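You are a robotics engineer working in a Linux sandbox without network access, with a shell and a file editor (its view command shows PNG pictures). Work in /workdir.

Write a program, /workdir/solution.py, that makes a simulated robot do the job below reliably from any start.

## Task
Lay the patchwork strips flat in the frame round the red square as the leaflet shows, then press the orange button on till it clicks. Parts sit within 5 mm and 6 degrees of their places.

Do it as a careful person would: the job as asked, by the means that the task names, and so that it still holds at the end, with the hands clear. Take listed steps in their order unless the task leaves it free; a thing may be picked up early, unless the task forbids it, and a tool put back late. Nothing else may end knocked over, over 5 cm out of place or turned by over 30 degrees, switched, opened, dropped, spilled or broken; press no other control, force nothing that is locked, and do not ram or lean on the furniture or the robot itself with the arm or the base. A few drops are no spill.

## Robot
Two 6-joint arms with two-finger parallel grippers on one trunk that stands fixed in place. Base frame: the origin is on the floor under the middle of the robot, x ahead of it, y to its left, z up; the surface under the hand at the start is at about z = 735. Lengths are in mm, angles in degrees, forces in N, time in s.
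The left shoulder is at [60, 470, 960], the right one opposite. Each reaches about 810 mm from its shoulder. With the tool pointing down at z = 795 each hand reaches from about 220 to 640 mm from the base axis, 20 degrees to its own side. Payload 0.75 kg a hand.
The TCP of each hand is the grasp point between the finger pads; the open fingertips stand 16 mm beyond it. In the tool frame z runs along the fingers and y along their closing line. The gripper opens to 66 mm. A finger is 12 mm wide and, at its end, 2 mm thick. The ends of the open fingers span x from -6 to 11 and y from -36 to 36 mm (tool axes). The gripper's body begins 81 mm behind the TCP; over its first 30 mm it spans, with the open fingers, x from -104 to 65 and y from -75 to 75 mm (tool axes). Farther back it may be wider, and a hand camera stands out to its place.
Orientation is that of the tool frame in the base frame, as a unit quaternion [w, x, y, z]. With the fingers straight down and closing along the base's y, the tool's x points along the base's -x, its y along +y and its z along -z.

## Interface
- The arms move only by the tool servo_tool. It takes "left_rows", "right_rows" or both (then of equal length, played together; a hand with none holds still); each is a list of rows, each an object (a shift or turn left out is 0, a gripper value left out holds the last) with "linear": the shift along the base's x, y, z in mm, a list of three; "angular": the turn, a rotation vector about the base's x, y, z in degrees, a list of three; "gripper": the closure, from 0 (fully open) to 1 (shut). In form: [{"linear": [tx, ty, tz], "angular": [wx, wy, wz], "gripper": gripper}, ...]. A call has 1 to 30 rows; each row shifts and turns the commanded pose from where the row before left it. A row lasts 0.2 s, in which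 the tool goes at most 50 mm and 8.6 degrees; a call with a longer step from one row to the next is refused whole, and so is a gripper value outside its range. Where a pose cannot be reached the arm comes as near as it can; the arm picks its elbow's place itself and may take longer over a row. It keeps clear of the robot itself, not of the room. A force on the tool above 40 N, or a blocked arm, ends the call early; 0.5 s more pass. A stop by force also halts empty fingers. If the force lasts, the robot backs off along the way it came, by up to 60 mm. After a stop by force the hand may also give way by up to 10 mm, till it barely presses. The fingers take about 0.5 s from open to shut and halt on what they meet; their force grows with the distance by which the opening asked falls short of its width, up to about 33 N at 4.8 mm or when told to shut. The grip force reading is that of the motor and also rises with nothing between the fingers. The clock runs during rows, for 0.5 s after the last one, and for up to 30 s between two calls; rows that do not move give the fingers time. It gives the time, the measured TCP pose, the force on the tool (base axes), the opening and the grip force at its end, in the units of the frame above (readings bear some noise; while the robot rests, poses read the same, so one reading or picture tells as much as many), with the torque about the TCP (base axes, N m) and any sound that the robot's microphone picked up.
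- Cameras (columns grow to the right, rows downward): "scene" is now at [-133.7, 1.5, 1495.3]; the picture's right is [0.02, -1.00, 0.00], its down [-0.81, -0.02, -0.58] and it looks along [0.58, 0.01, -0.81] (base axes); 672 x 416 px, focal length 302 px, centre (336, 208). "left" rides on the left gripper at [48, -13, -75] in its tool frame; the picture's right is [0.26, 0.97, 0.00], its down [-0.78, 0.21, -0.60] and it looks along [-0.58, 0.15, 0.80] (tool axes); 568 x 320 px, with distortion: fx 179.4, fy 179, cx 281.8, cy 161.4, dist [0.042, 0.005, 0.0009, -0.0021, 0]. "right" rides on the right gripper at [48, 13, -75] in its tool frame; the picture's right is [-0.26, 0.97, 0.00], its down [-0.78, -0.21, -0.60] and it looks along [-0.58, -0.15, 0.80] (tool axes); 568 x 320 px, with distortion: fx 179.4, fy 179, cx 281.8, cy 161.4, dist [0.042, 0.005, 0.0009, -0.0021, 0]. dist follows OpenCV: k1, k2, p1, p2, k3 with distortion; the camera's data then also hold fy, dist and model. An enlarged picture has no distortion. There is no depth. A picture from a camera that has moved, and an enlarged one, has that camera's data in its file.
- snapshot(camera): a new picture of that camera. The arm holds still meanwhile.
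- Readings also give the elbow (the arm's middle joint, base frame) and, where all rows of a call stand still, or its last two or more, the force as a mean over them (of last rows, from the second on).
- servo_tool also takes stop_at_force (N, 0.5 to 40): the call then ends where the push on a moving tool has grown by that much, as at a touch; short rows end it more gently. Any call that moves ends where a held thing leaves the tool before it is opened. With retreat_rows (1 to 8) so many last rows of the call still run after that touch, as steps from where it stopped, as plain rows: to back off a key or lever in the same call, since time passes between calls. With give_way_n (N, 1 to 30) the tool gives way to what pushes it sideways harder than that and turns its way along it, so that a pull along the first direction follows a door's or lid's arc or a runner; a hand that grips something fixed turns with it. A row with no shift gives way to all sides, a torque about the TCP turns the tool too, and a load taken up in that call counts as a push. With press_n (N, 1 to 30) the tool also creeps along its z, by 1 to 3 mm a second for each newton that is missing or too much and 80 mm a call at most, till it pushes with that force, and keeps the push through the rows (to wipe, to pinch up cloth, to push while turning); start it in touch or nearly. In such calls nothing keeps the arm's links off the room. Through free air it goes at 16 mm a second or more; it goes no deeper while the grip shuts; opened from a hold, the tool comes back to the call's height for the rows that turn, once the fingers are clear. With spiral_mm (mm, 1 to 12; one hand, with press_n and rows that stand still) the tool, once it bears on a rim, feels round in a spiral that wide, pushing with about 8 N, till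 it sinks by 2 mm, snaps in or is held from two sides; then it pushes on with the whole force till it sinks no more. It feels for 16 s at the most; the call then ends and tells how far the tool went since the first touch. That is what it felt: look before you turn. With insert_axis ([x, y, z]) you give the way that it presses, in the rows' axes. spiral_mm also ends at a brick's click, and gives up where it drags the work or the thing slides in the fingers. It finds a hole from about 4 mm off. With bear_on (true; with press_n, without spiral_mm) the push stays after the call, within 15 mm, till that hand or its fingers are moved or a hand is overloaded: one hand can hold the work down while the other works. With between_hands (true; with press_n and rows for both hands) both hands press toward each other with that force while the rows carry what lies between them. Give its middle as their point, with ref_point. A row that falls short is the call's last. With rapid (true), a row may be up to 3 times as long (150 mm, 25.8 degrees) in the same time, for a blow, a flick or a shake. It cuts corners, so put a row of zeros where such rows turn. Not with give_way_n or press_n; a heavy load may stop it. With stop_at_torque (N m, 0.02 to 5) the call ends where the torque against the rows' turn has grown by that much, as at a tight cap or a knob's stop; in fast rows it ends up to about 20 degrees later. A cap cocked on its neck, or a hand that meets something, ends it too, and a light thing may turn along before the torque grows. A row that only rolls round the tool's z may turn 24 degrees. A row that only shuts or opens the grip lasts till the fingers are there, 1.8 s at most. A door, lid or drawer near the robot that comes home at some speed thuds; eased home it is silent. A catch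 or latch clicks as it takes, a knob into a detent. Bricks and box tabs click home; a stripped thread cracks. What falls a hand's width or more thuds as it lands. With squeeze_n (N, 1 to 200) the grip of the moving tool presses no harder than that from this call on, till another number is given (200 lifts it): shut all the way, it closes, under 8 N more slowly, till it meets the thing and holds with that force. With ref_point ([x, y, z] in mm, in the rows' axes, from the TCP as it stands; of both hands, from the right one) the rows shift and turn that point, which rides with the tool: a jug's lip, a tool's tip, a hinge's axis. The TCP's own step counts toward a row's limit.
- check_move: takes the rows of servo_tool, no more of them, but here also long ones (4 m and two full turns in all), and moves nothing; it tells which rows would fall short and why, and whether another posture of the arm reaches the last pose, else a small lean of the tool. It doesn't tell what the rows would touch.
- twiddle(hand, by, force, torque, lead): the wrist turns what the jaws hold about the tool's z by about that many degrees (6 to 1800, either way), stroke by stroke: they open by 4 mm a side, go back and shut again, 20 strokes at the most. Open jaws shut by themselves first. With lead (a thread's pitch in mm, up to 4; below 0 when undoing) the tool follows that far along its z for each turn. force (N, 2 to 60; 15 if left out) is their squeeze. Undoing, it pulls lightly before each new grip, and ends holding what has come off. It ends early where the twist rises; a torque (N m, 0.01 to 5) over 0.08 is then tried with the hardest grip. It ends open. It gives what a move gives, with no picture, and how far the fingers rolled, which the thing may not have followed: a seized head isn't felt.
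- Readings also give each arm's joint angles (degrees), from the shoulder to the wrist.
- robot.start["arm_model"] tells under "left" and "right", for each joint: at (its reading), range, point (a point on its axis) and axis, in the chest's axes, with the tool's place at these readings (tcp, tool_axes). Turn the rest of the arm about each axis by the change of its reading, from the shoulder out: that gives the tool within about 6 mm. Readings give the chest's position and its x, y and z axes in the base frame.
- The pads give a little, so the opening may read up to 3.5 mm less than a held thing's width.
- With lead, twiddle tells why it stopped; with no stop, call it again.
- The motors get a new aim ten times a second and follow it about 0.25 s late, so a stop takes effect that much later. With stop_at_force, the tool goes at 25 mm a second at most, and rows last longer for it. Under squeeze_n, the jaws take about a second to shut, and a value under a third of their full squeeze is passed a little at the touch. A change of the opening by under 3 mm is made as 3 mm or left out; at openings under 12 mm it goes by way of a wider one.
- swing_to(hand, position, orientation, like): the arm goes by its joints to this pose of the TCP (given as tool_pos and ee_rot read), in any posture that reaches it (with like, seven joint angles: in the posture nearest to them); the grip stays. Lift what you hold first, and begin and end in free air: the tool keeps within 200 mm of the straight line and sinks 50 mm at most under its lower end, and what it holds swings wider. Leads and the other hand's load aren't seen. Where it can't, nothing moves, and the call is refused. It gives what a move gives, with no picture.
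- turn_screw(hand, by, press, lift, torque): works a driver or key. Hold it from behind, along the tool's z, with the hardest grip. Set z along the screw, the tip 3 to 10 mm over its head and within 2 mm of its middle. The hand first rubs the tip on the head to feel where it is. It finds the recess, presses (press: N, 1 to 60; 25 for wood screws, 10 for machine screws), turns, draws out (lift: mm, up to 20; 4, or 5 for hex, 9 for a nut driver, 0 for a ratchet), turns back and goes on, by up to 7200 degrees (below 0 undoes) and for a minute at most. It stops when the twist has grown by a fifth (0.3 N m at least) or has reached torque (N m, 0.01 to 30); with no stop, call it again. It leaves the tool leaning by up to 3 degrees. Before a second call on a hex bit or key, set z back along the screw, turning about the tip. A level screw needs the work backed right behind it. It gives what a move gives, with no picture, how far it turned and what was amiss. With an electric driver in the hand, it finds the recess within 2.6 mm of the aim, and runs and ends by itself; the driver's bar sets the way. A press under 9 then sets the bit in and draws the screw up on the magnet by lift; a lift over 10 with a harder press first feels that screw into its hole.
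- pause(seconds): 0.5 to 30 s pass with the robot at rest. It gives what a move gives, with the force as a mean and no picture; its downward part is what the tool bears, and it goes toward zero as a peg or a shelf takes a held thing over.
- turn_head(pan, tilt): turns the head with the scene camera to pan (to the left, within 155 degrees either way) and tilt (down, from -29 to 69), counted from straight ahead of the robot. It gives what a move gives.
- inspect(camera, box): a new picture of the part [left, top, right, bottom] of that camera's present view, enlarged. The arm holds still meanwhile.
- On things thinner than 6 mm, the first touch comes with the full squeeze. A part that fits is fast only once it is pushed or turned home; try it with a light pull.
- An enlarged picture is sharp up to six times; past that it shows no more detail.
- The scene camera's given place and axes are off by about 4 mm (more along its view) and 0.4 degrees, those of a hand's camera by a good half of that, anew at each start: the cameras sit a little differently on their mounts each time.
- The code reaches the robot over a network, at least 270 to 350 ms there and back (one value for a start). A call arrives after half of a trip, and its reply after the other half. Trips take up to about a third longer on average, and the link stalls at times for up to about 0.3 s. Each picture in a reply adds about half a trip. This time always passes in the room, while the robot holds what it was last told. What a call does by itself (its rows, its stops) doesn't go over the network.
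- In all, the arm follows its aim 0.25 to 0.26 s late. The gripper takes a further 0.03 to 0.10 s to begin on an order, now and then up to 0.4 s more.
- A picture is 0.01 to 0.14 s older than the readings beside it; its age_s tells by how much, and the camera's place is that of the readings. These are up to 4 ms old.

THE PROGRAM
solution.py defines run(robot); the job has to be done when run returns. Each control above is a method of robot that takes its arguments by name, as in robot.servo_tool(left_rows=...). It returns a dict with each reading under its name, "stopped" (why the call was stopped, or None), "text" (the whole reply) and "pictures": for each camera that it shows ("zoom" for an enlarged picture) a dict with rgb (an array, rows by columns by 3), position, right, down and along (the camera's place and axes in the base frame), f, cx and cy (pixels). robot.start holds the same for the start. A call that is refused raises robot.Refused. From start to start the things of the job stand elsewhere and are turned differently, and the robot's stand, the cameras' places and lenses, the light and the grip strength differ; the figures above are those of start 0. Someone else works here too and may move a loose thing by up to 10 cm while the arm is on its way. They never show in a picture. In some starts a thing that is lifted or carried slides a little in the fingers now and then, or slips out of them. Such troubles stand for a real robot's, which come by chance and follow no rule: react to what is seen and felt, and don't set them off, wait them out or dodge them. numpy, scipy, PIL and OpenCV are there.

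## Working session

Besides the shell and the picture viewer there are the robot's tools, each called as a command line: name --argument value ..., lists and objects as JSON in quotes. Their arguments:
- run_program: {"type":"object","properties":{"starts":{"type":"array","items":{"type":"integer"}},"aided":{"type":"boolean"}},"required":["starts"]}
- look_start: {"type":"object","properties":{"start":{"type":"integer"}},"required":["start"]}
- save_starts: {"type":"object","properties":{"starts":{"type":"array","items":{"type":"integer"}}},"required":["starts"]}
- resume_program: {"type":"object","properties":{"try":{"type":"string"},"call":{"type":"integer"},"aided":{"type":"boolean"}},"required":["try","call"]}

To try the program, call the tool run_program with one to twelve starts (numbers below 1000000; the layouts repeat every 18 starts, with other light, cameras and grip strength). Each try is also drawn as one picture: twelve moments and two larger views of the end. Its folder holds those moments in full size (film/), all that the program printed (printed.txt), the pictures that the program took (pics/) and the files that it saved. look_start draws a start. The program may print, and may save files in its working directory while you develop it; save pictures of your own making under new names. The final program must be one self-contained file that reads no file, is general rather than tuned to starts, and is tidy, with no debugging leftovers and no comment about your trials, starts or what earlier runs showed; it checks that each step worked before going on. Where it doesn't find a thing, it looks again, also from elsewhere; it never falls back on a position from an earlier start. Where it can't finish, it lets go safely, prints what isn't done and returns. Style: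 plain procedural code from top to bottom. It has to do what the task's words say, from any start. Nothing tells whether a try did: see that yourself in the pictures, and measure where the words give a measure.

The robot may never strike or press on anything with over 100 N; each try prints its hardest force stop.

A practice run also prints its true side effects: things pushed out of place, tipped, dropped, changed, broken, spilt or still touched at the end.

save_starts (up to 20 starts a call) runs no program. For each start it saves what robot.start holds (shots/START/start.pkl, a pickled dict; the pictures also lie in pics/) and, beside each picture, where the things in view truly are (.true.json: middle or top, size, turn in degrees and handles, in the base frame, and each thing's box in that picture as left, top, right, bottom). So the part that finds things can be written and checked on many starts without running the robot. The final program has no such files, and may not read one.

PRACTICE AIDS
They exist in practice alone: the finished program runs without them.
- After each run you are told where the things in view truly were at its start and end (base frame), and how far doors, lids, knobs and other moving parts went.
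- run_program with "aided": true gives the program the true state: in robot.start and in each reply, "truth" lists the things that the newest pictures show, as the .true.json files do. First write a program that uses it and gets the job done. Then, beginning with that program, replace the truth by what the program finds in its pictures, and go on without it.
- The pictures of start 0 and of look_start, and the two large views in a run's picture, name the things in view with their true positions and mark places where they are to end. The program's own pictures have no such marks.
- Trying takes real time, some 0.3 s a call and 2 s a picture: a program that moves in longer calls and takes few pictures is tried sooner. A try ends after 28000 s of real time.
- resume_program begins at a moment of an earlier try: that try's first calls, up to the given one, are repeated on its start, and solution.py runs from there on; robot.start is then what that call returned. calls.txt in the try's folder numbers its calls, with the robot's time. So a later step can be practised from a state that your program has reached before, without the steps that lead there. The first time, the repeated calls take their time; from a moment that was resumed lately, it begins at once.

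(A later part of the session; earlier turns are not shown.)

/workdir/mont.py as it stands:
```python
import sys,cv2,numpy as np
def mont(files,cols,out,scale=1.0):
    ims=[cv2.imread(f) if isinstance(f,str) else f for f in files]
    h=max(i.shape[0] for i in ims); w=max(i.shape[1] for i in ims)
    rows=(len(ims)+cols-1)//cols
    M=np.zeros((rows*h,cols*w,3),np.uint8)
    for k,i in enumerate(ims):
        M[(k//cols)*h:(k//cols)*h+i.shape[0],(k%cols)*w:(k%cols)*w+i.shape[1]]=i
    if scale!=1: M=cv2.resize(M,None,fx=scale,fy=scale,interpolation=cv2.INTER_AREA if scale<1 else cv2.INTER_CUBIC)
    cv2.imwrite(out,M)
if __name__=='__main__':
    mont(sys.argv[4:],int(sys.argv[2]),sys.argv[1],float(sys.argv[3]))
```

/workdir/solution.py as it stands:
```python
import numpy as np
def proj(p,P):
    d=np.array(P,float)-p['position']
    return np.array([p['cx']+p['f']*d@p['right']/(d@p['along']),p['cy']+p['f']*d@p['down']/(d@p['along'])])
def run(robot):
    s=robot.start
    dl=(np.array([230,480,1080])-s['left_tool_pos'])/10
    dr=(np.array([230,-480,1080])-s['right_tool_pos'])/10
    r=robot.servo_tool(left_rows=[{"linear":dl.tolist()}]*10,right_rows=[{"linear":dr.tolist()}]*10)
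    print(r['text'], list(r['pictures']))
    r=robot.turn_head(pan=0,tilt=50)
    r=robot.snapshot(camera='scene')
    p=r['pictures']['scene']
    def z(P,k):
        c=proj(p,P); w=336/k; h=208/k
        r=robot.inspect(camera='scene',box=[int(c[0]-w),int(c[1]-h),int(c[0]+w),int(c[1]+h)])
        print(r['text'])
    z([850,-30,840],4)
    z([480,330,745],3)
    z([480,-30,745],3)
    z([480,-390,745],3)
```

View /workdir/pics/m.png

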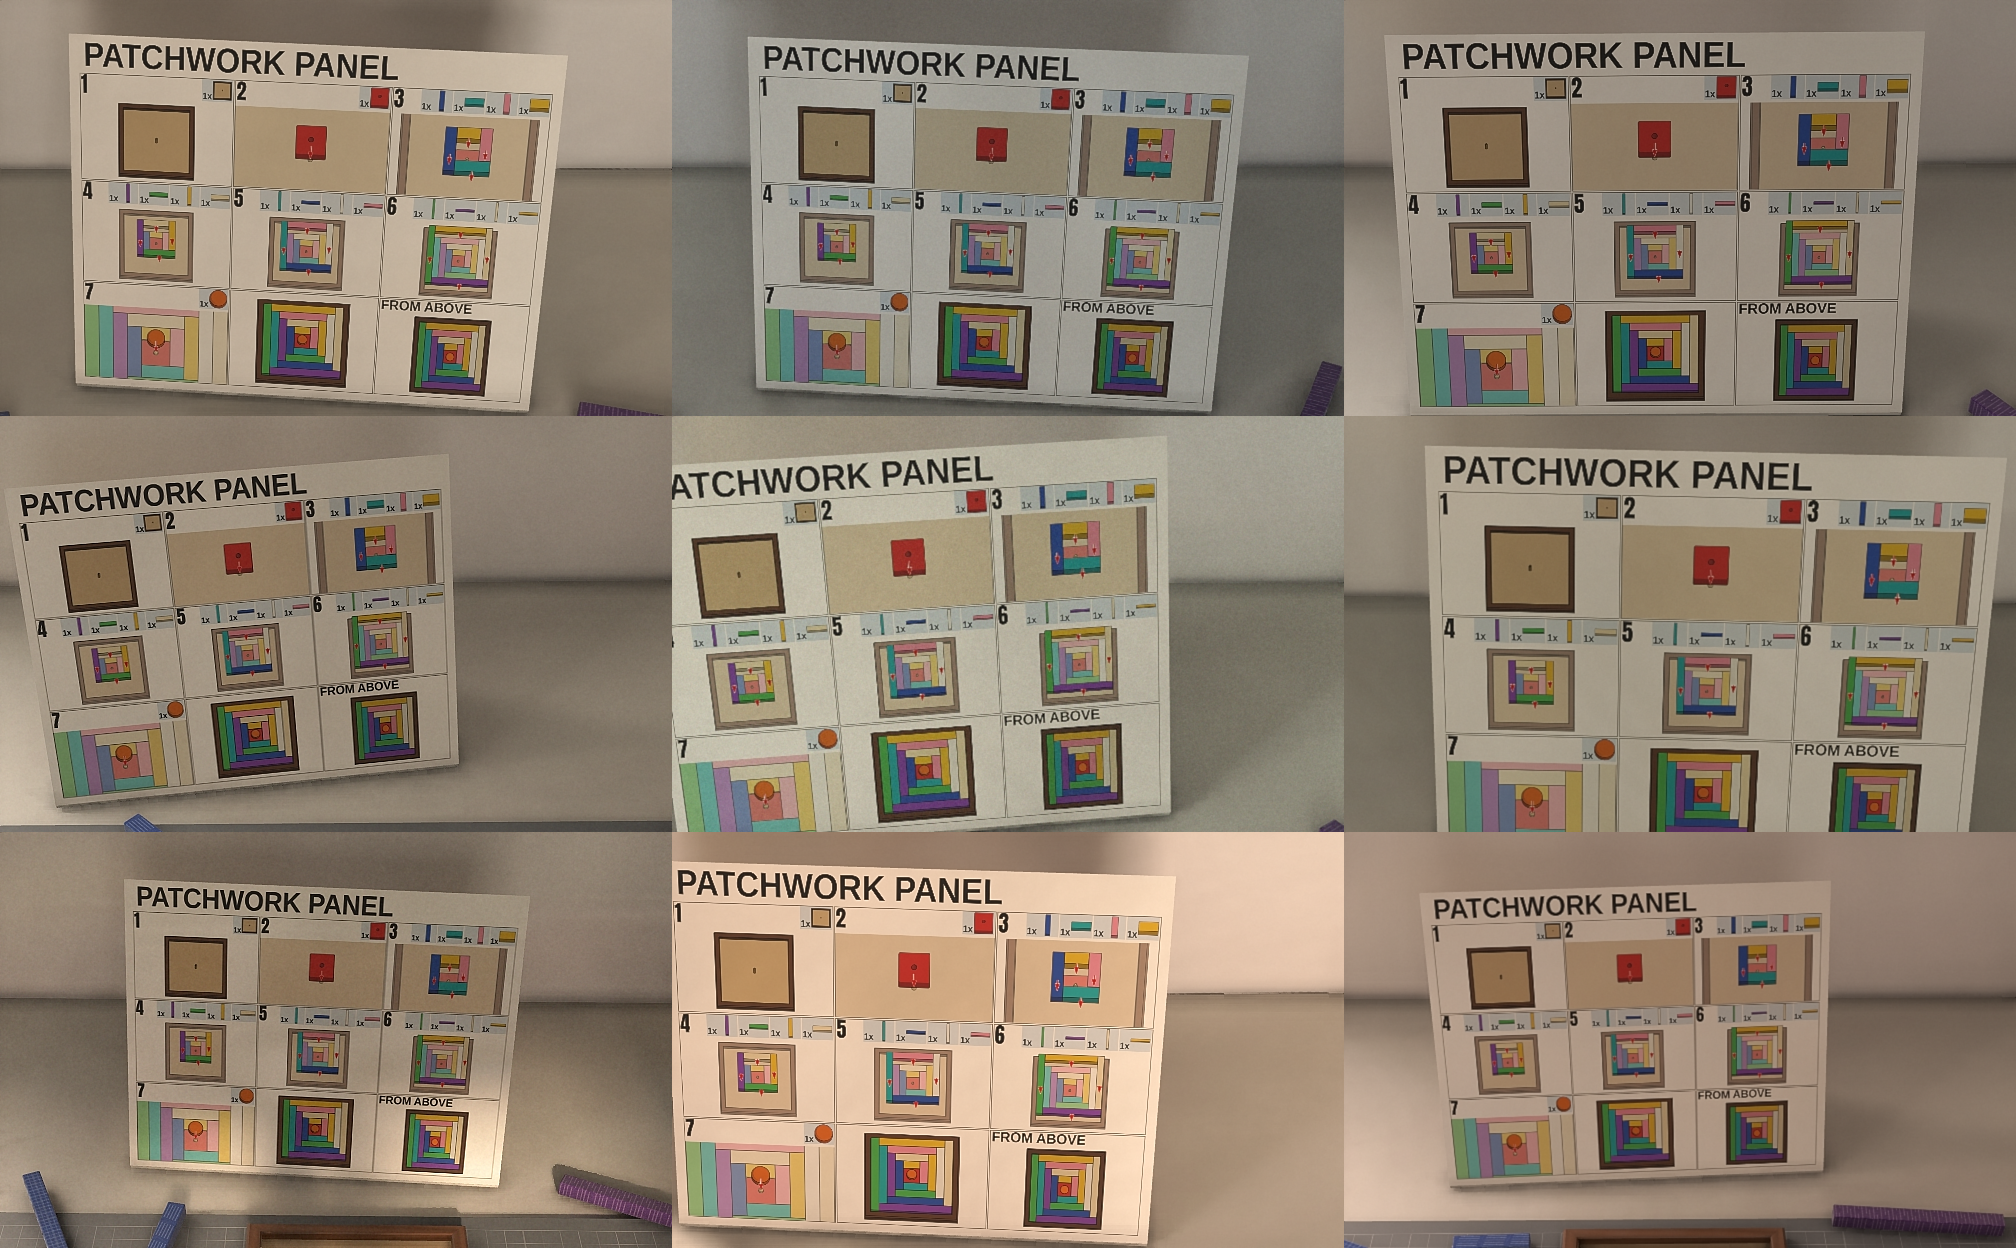

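View /workdir/pics/m2.png

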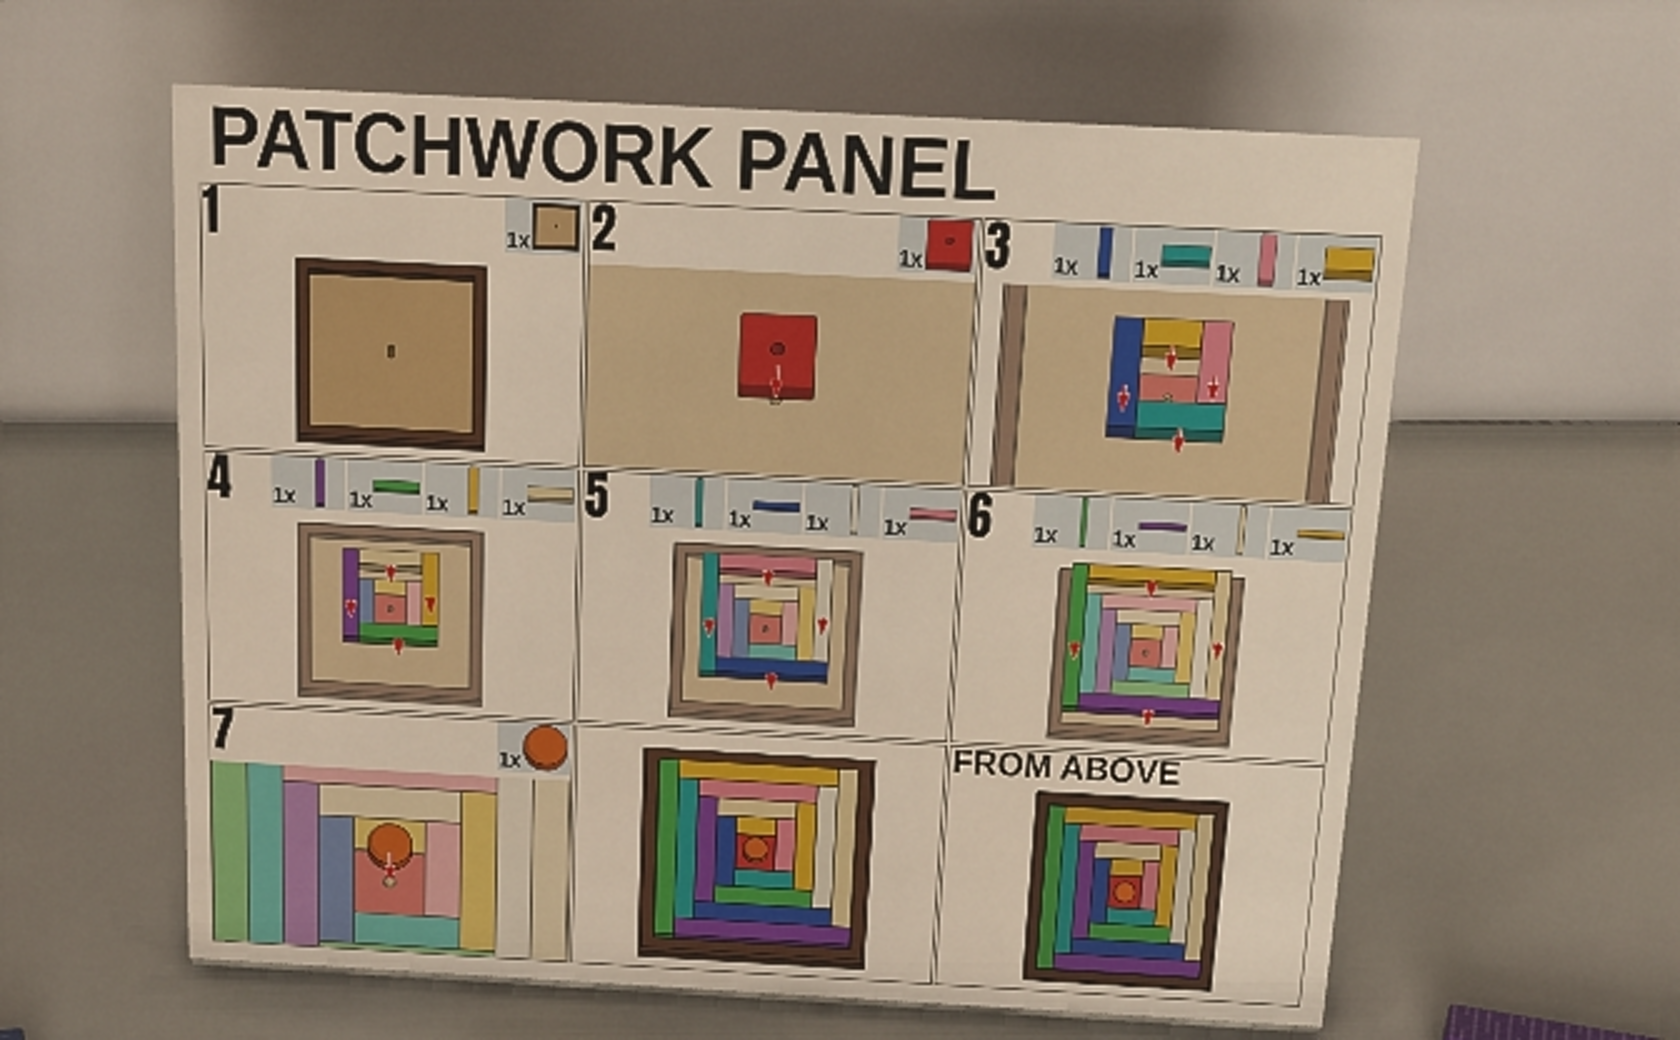

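```bash
cd /workdir; cat > lib.py <<'E'
import json,cv2,numpy as np,glob,os,re
def load(path):
    p=json.load(open(path[:-4]+'.json'))
    for k in ('position','right','down','along','dist'):
        if k in p: p[k]=np.array(p[k],float)
    p['rgb']=cv2.imread(path)[:,:,::-1].copy()
    return p
def proj(p,P):
    d=np.asarray(P,float)-p['position']
    z=d@p['along']; x=d@p['right']/z; y=d@p['down']/z
    if 'dist' in p:
        k1,k2,p1,p2,k3=p['dist']; r=x*x+y*y; g=1+k1*r+k2*r*r+k3*r**3
        x,y=x*g+2*p1*x*y+p2*(r+2*x*x),y*g+p1*(r+2*y*y)+2*p2*x*y
    return np.stack([p['cx']+p['f']*x,p['cy']+p.get('fy',p['f'])*y],-1)
def ortho(p,x0,x1,y0,y1,z,res=1.0):
    X,Y=np.meshgrid(np.arange(x1,x0,-res),np.arange(y1,y0,-res),indexing='ij')
    uv=proj(p,np.stack([X,Y,np.full_like(X,z,dtype=float)],-1)).astype(np.float32)-0.5
    return cv2.remap(p['rgb'],uv[...,0],uv[...,1],cv2.INTER_LINEAR)
def save(path,rgb): cv2.imwrite(path,np.ascontiguousarray(rgb[:,:,::-1]))
E
python3 -c "
from lib import *
from mont import mont
ims=[]
for s in range(1,9):
    o=None
    for k in (5,7,6):
        a=ortho(load(f'runs/004_start{s}/pics/00{k}_zoom.png'),200,800,-620,620,757,1.25)
        m=cv2.erode((a.sum(2)>0).astype(np.uint8),np.ones((3,3)))>0
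        o=a if o is None else np.where(m[...,None],a,o)
    ims.append(o[:,:,::-1])
mont(ims,2,'pics/m.png')
"
```

```text
(no output)
```

View /workdir/pics/m.png

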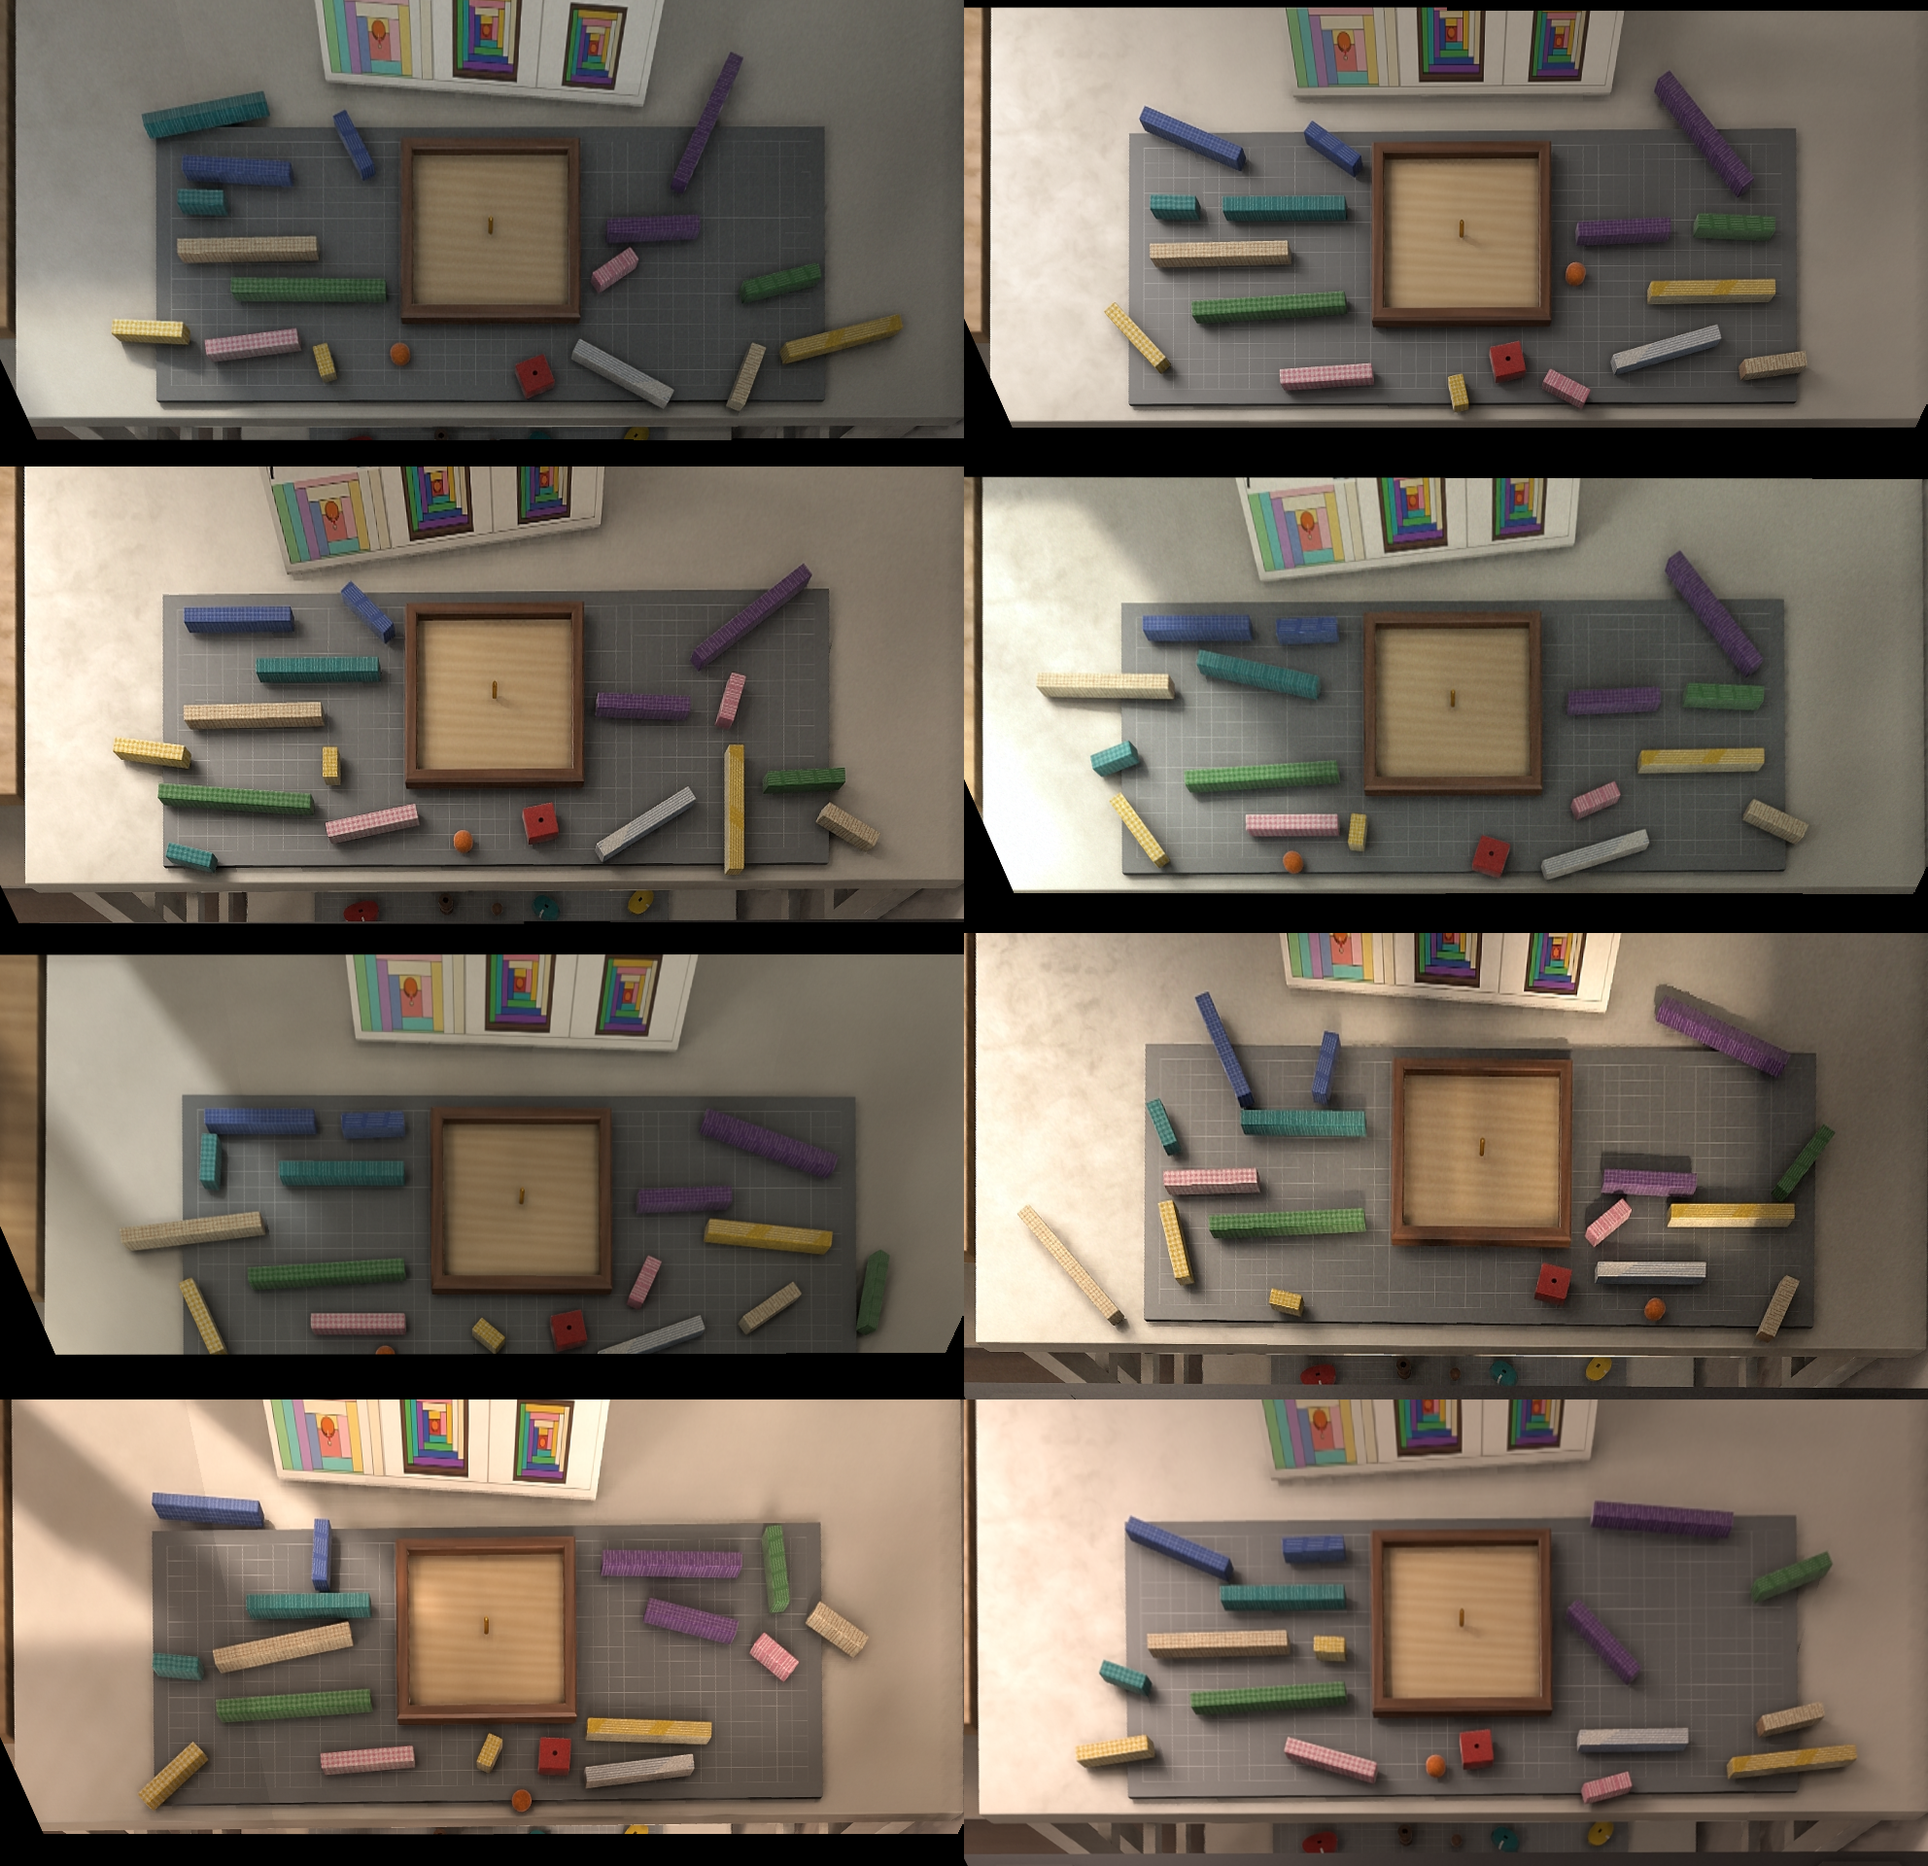

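```bash
cd /workdir; mkdir -p exp; cat > exp/base.py <<'E'
import numpy as np, pickle, cv2
from scipy.spatial.transform import Rotation as Rot
LOG=[]
def rotv(v): return Rot.from_rotvec(np.radians(v)).as_matrix()
def vrot(R): return np.degrees(Rot.from_matrix(R).as_rotvec())
DOWN=np.diag([-1.,1,-1])
def pose(r,h):
    q=r[h+'_ee_rot']; return np.array(r[h+'_tool_pos'],float),Rot.from_quat([q[1],q[2],q[3],q[0]]).as_matrix()
def ori(yaw,pitch=0,roll=0): return rotv([0,0,yaw])@rotv([roll,0,0])@rotv([0,-pitch,0])@DOWN
class Bot:
    def __init__(s,robot):
        s.r=robot; s.last=robot.start; s.cmd={h:pose(robot.start,h) for h in('left','right')}; s.n=0
        LOG.append(dict(n=0,name='start',out={k:v for k,v in robot.start.items() if k!='pictures'}))
    def call(s,name,tag=None,**kw):
        out=getattr(s.r,name)(**kw); s.n+=1
        if 'left_tool_pos' in out: s.last=out
        LOG.append(dict(n=s.n,name=name,tag=tag,kw=kw,cmd=dict(s.cmd),out={k:v for k,v in out.items() if k!='pictures'},last={k:v for k,v in s.last.items() if k!='pictures'}))
        return out
    def move(s,h,p,R=None,grip=None,step=40,wait=0,tag=None,**kw):
        p0,R0=s.cmd[h]; R=R0 if R is None else R; p=np.array(p,float)
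        d=p-p0; w=vrot(R@R0.T); n=int(max(1,np.ceil(np.linalg.norm(d)/step),np.ceil(np.linalg.norm(w)/8)))
        rows=[dict(linear=(d/n).tolist(),angular=(w/n).tolist()) for i in range(n)]+[{} for i in range(wait)]
        if grip is not None: rows[0]['gripper']=grip
        s.cmd[h]=(p,R)
        for i in range(0,len(rows),30): out=s.call('servo_tool',tag=tag,**{h+'_rows':rows[i:i+30]},**kw)
        if out['stopped']: print(s.n,'stopped',out['stopped'])
        return out
    def snap(s,c,tag=None): return s.call('snapshot',tag=tag,camera=c)['pictures'][c]
    def zoom(s,c,p,P,k,tag=None):
        d=np.array(P,float)-p['position']; z=d@p['along']
        u=p['cx']+p['f']*(d@p['right'])/z; v=p['cy']+p['f']*(d@p['down'])/z
        H,W=p['rgb'].shape[:2]; w=W/2/k; h=H/2/k
        u=np.clip(u,w,W-w); v=np.clip(v,h,H-h)
        return s.call('inspect',tag=tag,camera=c,box=[int(u-w),int(v-h),int(u+w),int(v+h)])['pictures']['zoom']
def run(robot):
    try: main(Bot(robot))
    finally: pickle.dump(LOG,open('log.pkl','wb'))
E
cat > exp/e1.py <<'E'
def main(b):
    b.move('left',[230,480,1080])
    b.call('turn_head',pan=0,tilt=50)
    sc=b.snap('scene')
    # reach
    for r in (570,585,595,600,605,615):
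        p=np.array([60+r*0.707,-470+r*0.707,760])
        o=b.call('check_move',right_rows=[dict(linear=(p-b.cmd['right'][0]).tolist())])
        print(r,o['text'][:300],[k for k in o])
    P=np.array([420,-120,850.])
    b.move('right',P,ori(45,20))
    for i in range(3):
        o=b.move('right',P); print(o['right_tool_pos'],o['clock'])
    o=b.call('pause',seconds=5); print(o['right_tool_pos'])
    for ax in range(3):
        for d in [1]*6+[-1]*12+[1]*6:
            P[ax]+=d*1.5; b.move('right',P,tag='hyst')
    for yaw,pitch,p in [(45,20,[470,-50,830]),(45,30,[510,-10,800]),(0,30,[480,-60,800]),(90,35,[510,-40,800]),(90,0,[420,-90,860]),(0,0,[380,-20,900]),(45,0,[440,-80,960])]:
        b.move('right',p,ori(yaw,pitch),wait=3,grip=0.6 if pitch else 0)
        b.snap('right','view'); b.zoom('scene',sc,[490,-30,790],4,'view')
E
cat exp/base.py exp/e1.py > solution.py
```

```text
(no output)
```

run_program --starts '[2]' --aided true

```text
start 2: the program ran to its end; ended at 120 s after 107 calls; force stops 0; side effects: none; picture: runs/005_start2/film.png
truly, at the start (base frame, mm): patchwork frame middle [510.0, -10.0, 755.0], turned -90.0 degrees; red centre square middle [343.0, -70.0, 749.0], turned -78.0 degrees; yellow patchwork strip middle [303.0, -6.0, 749.0], turned -168.0 degrees; pink patchwork strip middle [308.0, -146.0, 749.0], turned -118.0 degrees; teal patchwork strip middle [548.0, 364.0, 749.0], turned -92.0 degrees; blue patchwork strip middle [623.0, 157.0, 749.0], turned 54.0 degrees; cream patchwork strip middle [337.0, -414.0, 749.0], turned -82.0 degrees; yellow patchwork strip middle [377.0, 413.0, 749.0], turned -137.0 degrees; green patchwork strip middle [518.0, -364.0, 749.0], turned -93.0 degrees; purple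 patchwork strip middle [513.0, -220.0, 749.0], turned -88.0 degrees; pink patchwork strip middle [325.0, 165.0, 749.0], turned -86.0 degrees; white patchwork strip middle [358.0, -275.0, 749.0], turned -74.0 degrees; blue patchwork strip middle [638.0, 341.0, 749.0], turned -113.0 degrees; teal patchwork strip middle [546.0, 220.0, 749.0], turned -90.0 degrees; yellow patchwork strip middle [434.0, -334.0, 749.0], turned -89.0 degrees; cream patchwork strip middle [487.0, 304.0, 749.0], turned -89.0 degrees
truly, at the end (base frame, mm): patchwork frame middle [510.0, -10.0, 755.0], turned -90.0 degrees; red centre square middle [343.0, -70.0, 749.0], turned -78.0 degrees; yellow patchwork strip middle [303.0, -6.0, 749.0], turned -168.0 degrees; pink patchwork strip middle [308.0, -146.0, 749.0], turned -118.0 degrees; teal patchwork strip middle [548.0, 364.0, 749.0], turned -92.0 degrees; blue patchwork strip middle [623.0, 157.0, 749.0], turned 54.0 degrees; cream patchwork strip middle [337.0, -414.0, 749.0], turned -82.0 degrees; yellow patchwork strip middle [377.0, 413.0, 749.0], turned -137.0 degrees; green patchwork strip middle [518.0, -364.0, 749.0], turned -93.0 degrees; purple patchwork strip middle [513.0, -220.0, 749.0], turned -88.0 degrees; pink patchwork strip middle [325.0, 165.0, 749.0], turned -86.0 degrees; white patchwork strip middle [358.0, -275.0, 749.0], turned -74.0 degrees; blue patchwork strip middle [638.0, 341.0, 749.0], turned -113.0 degrees; teal patchwork strip middle [546.0, 220.0, 749.0], turned -90.0 degrees; yellow patchwork strip middle [434.0, -334.0, 749.0], turned -89.0 degrees; cream patchwork strip middle [487.0, 304.0, 749.0], turned -89.0 degrees
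570 every row is in reach ['stopped', 'text', 'every row is in reach', 'truth', 'pictures']
585 every row is in reach ['stopped', 'text', 'every row is in reach', 'truth', 'pictures']
595 every row is in reach ['stopped', 'text', 'every row is in reach', 'truth', 'pictures']
600 every row is in reach ['stopped', 'text', 'every row is in reach', 'truth', 'pictures']
605 every row is in reach ['stopped', 'text', 'every row is in reach', 'truth', 'pictures']
615 right hand would fall short: row 1 (row 1: joint 2 at its end (1 is at the shoulder); short by 18.0 mm and 0.0 degrees; no clear posture reaches the last pose from here; it does with the tool turned by [11.0, -11.0, 0.0] degrees about the base axes) ['stopped', 'text', 'right hand would fall short', 'truth', 'pictures']
[417.4, -117.5, 858.4] 9.7
[417.3, -117.7, 858.1] 10.7
[417.4, -118.0, 857.5] 11.8
[416.9, -119.0, 855.8]
```

```bash
cd /workdir; D=$(ls -d runs/* | tail -1); ls $D $D/pics | head -60 | tr '\n' ' '; cut -c1-500 $D/printed.txt;  python3 mont.py pics/m.png 3 1 $(ls $D/pics/*.png | tail -14 | head -12)
```

```text
runs/005_start2: calls.txt film film.png log.pkl pics printed.txt solution.py  runs/005_start2/pics: 000_left.json 000_left.png 000_right.json 000_right.png 000_scene.json 000_scene.png 003_scene.json 003_scene.png 104_right.json 104_right.png 105_zoom.json 105_zoom.png 108_right.json 108_right.png 109_zoom.json 109_zoom.png 111_right.json 111_right.png 112_zoom.json 112_zoom.png 115_right.json 115_right.png 116_zoom.json 116_zoom.png 118_right.json 118_right.png 119_zoom.json 119_zoom.png 122_right.json 122_right.png 123_zoom.json 123_zoom.png 125_right.json 125_right.png 126_zoom.json 126_zoom.png 570 every row is in reach ['stopped', 'text', 'every row is in reach', 'truth', 'pictures']
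585 every row is in reach ['stopped', 'text', 'every row is in reach', 'truth', 'pictures']
595 every row is in reach ['stopped', 'text', 'every row is in reach', 'truth', 'pictures']
600 every row is in reach ['stopped', 'text', 'every row is in reach', 'truth', 'pictures']
605 every row is in reach ['stopped', 'text', 'every row is in reach', 'truth', 'pictures']
615 right hand would fall short: row 1 (row 1: joint 2 at its end (1 is at the shoulder); short by 18.0 mm and 0.0 degrees; no clear posture reaches the last pose from here; it does with the tool turned by [11.0, -11.0, 0.0] degrees about the base axes) ['stopped', 'text', 'right hand would fall short', 'truth', 'pictures']
[417.4, -117.5, 858.4] 9.7
[417.3, -117.7, 858.1] 10.7
[417.4, -118.0, 857.5] 11.8
[416.9, -119.0, 855.8]
```

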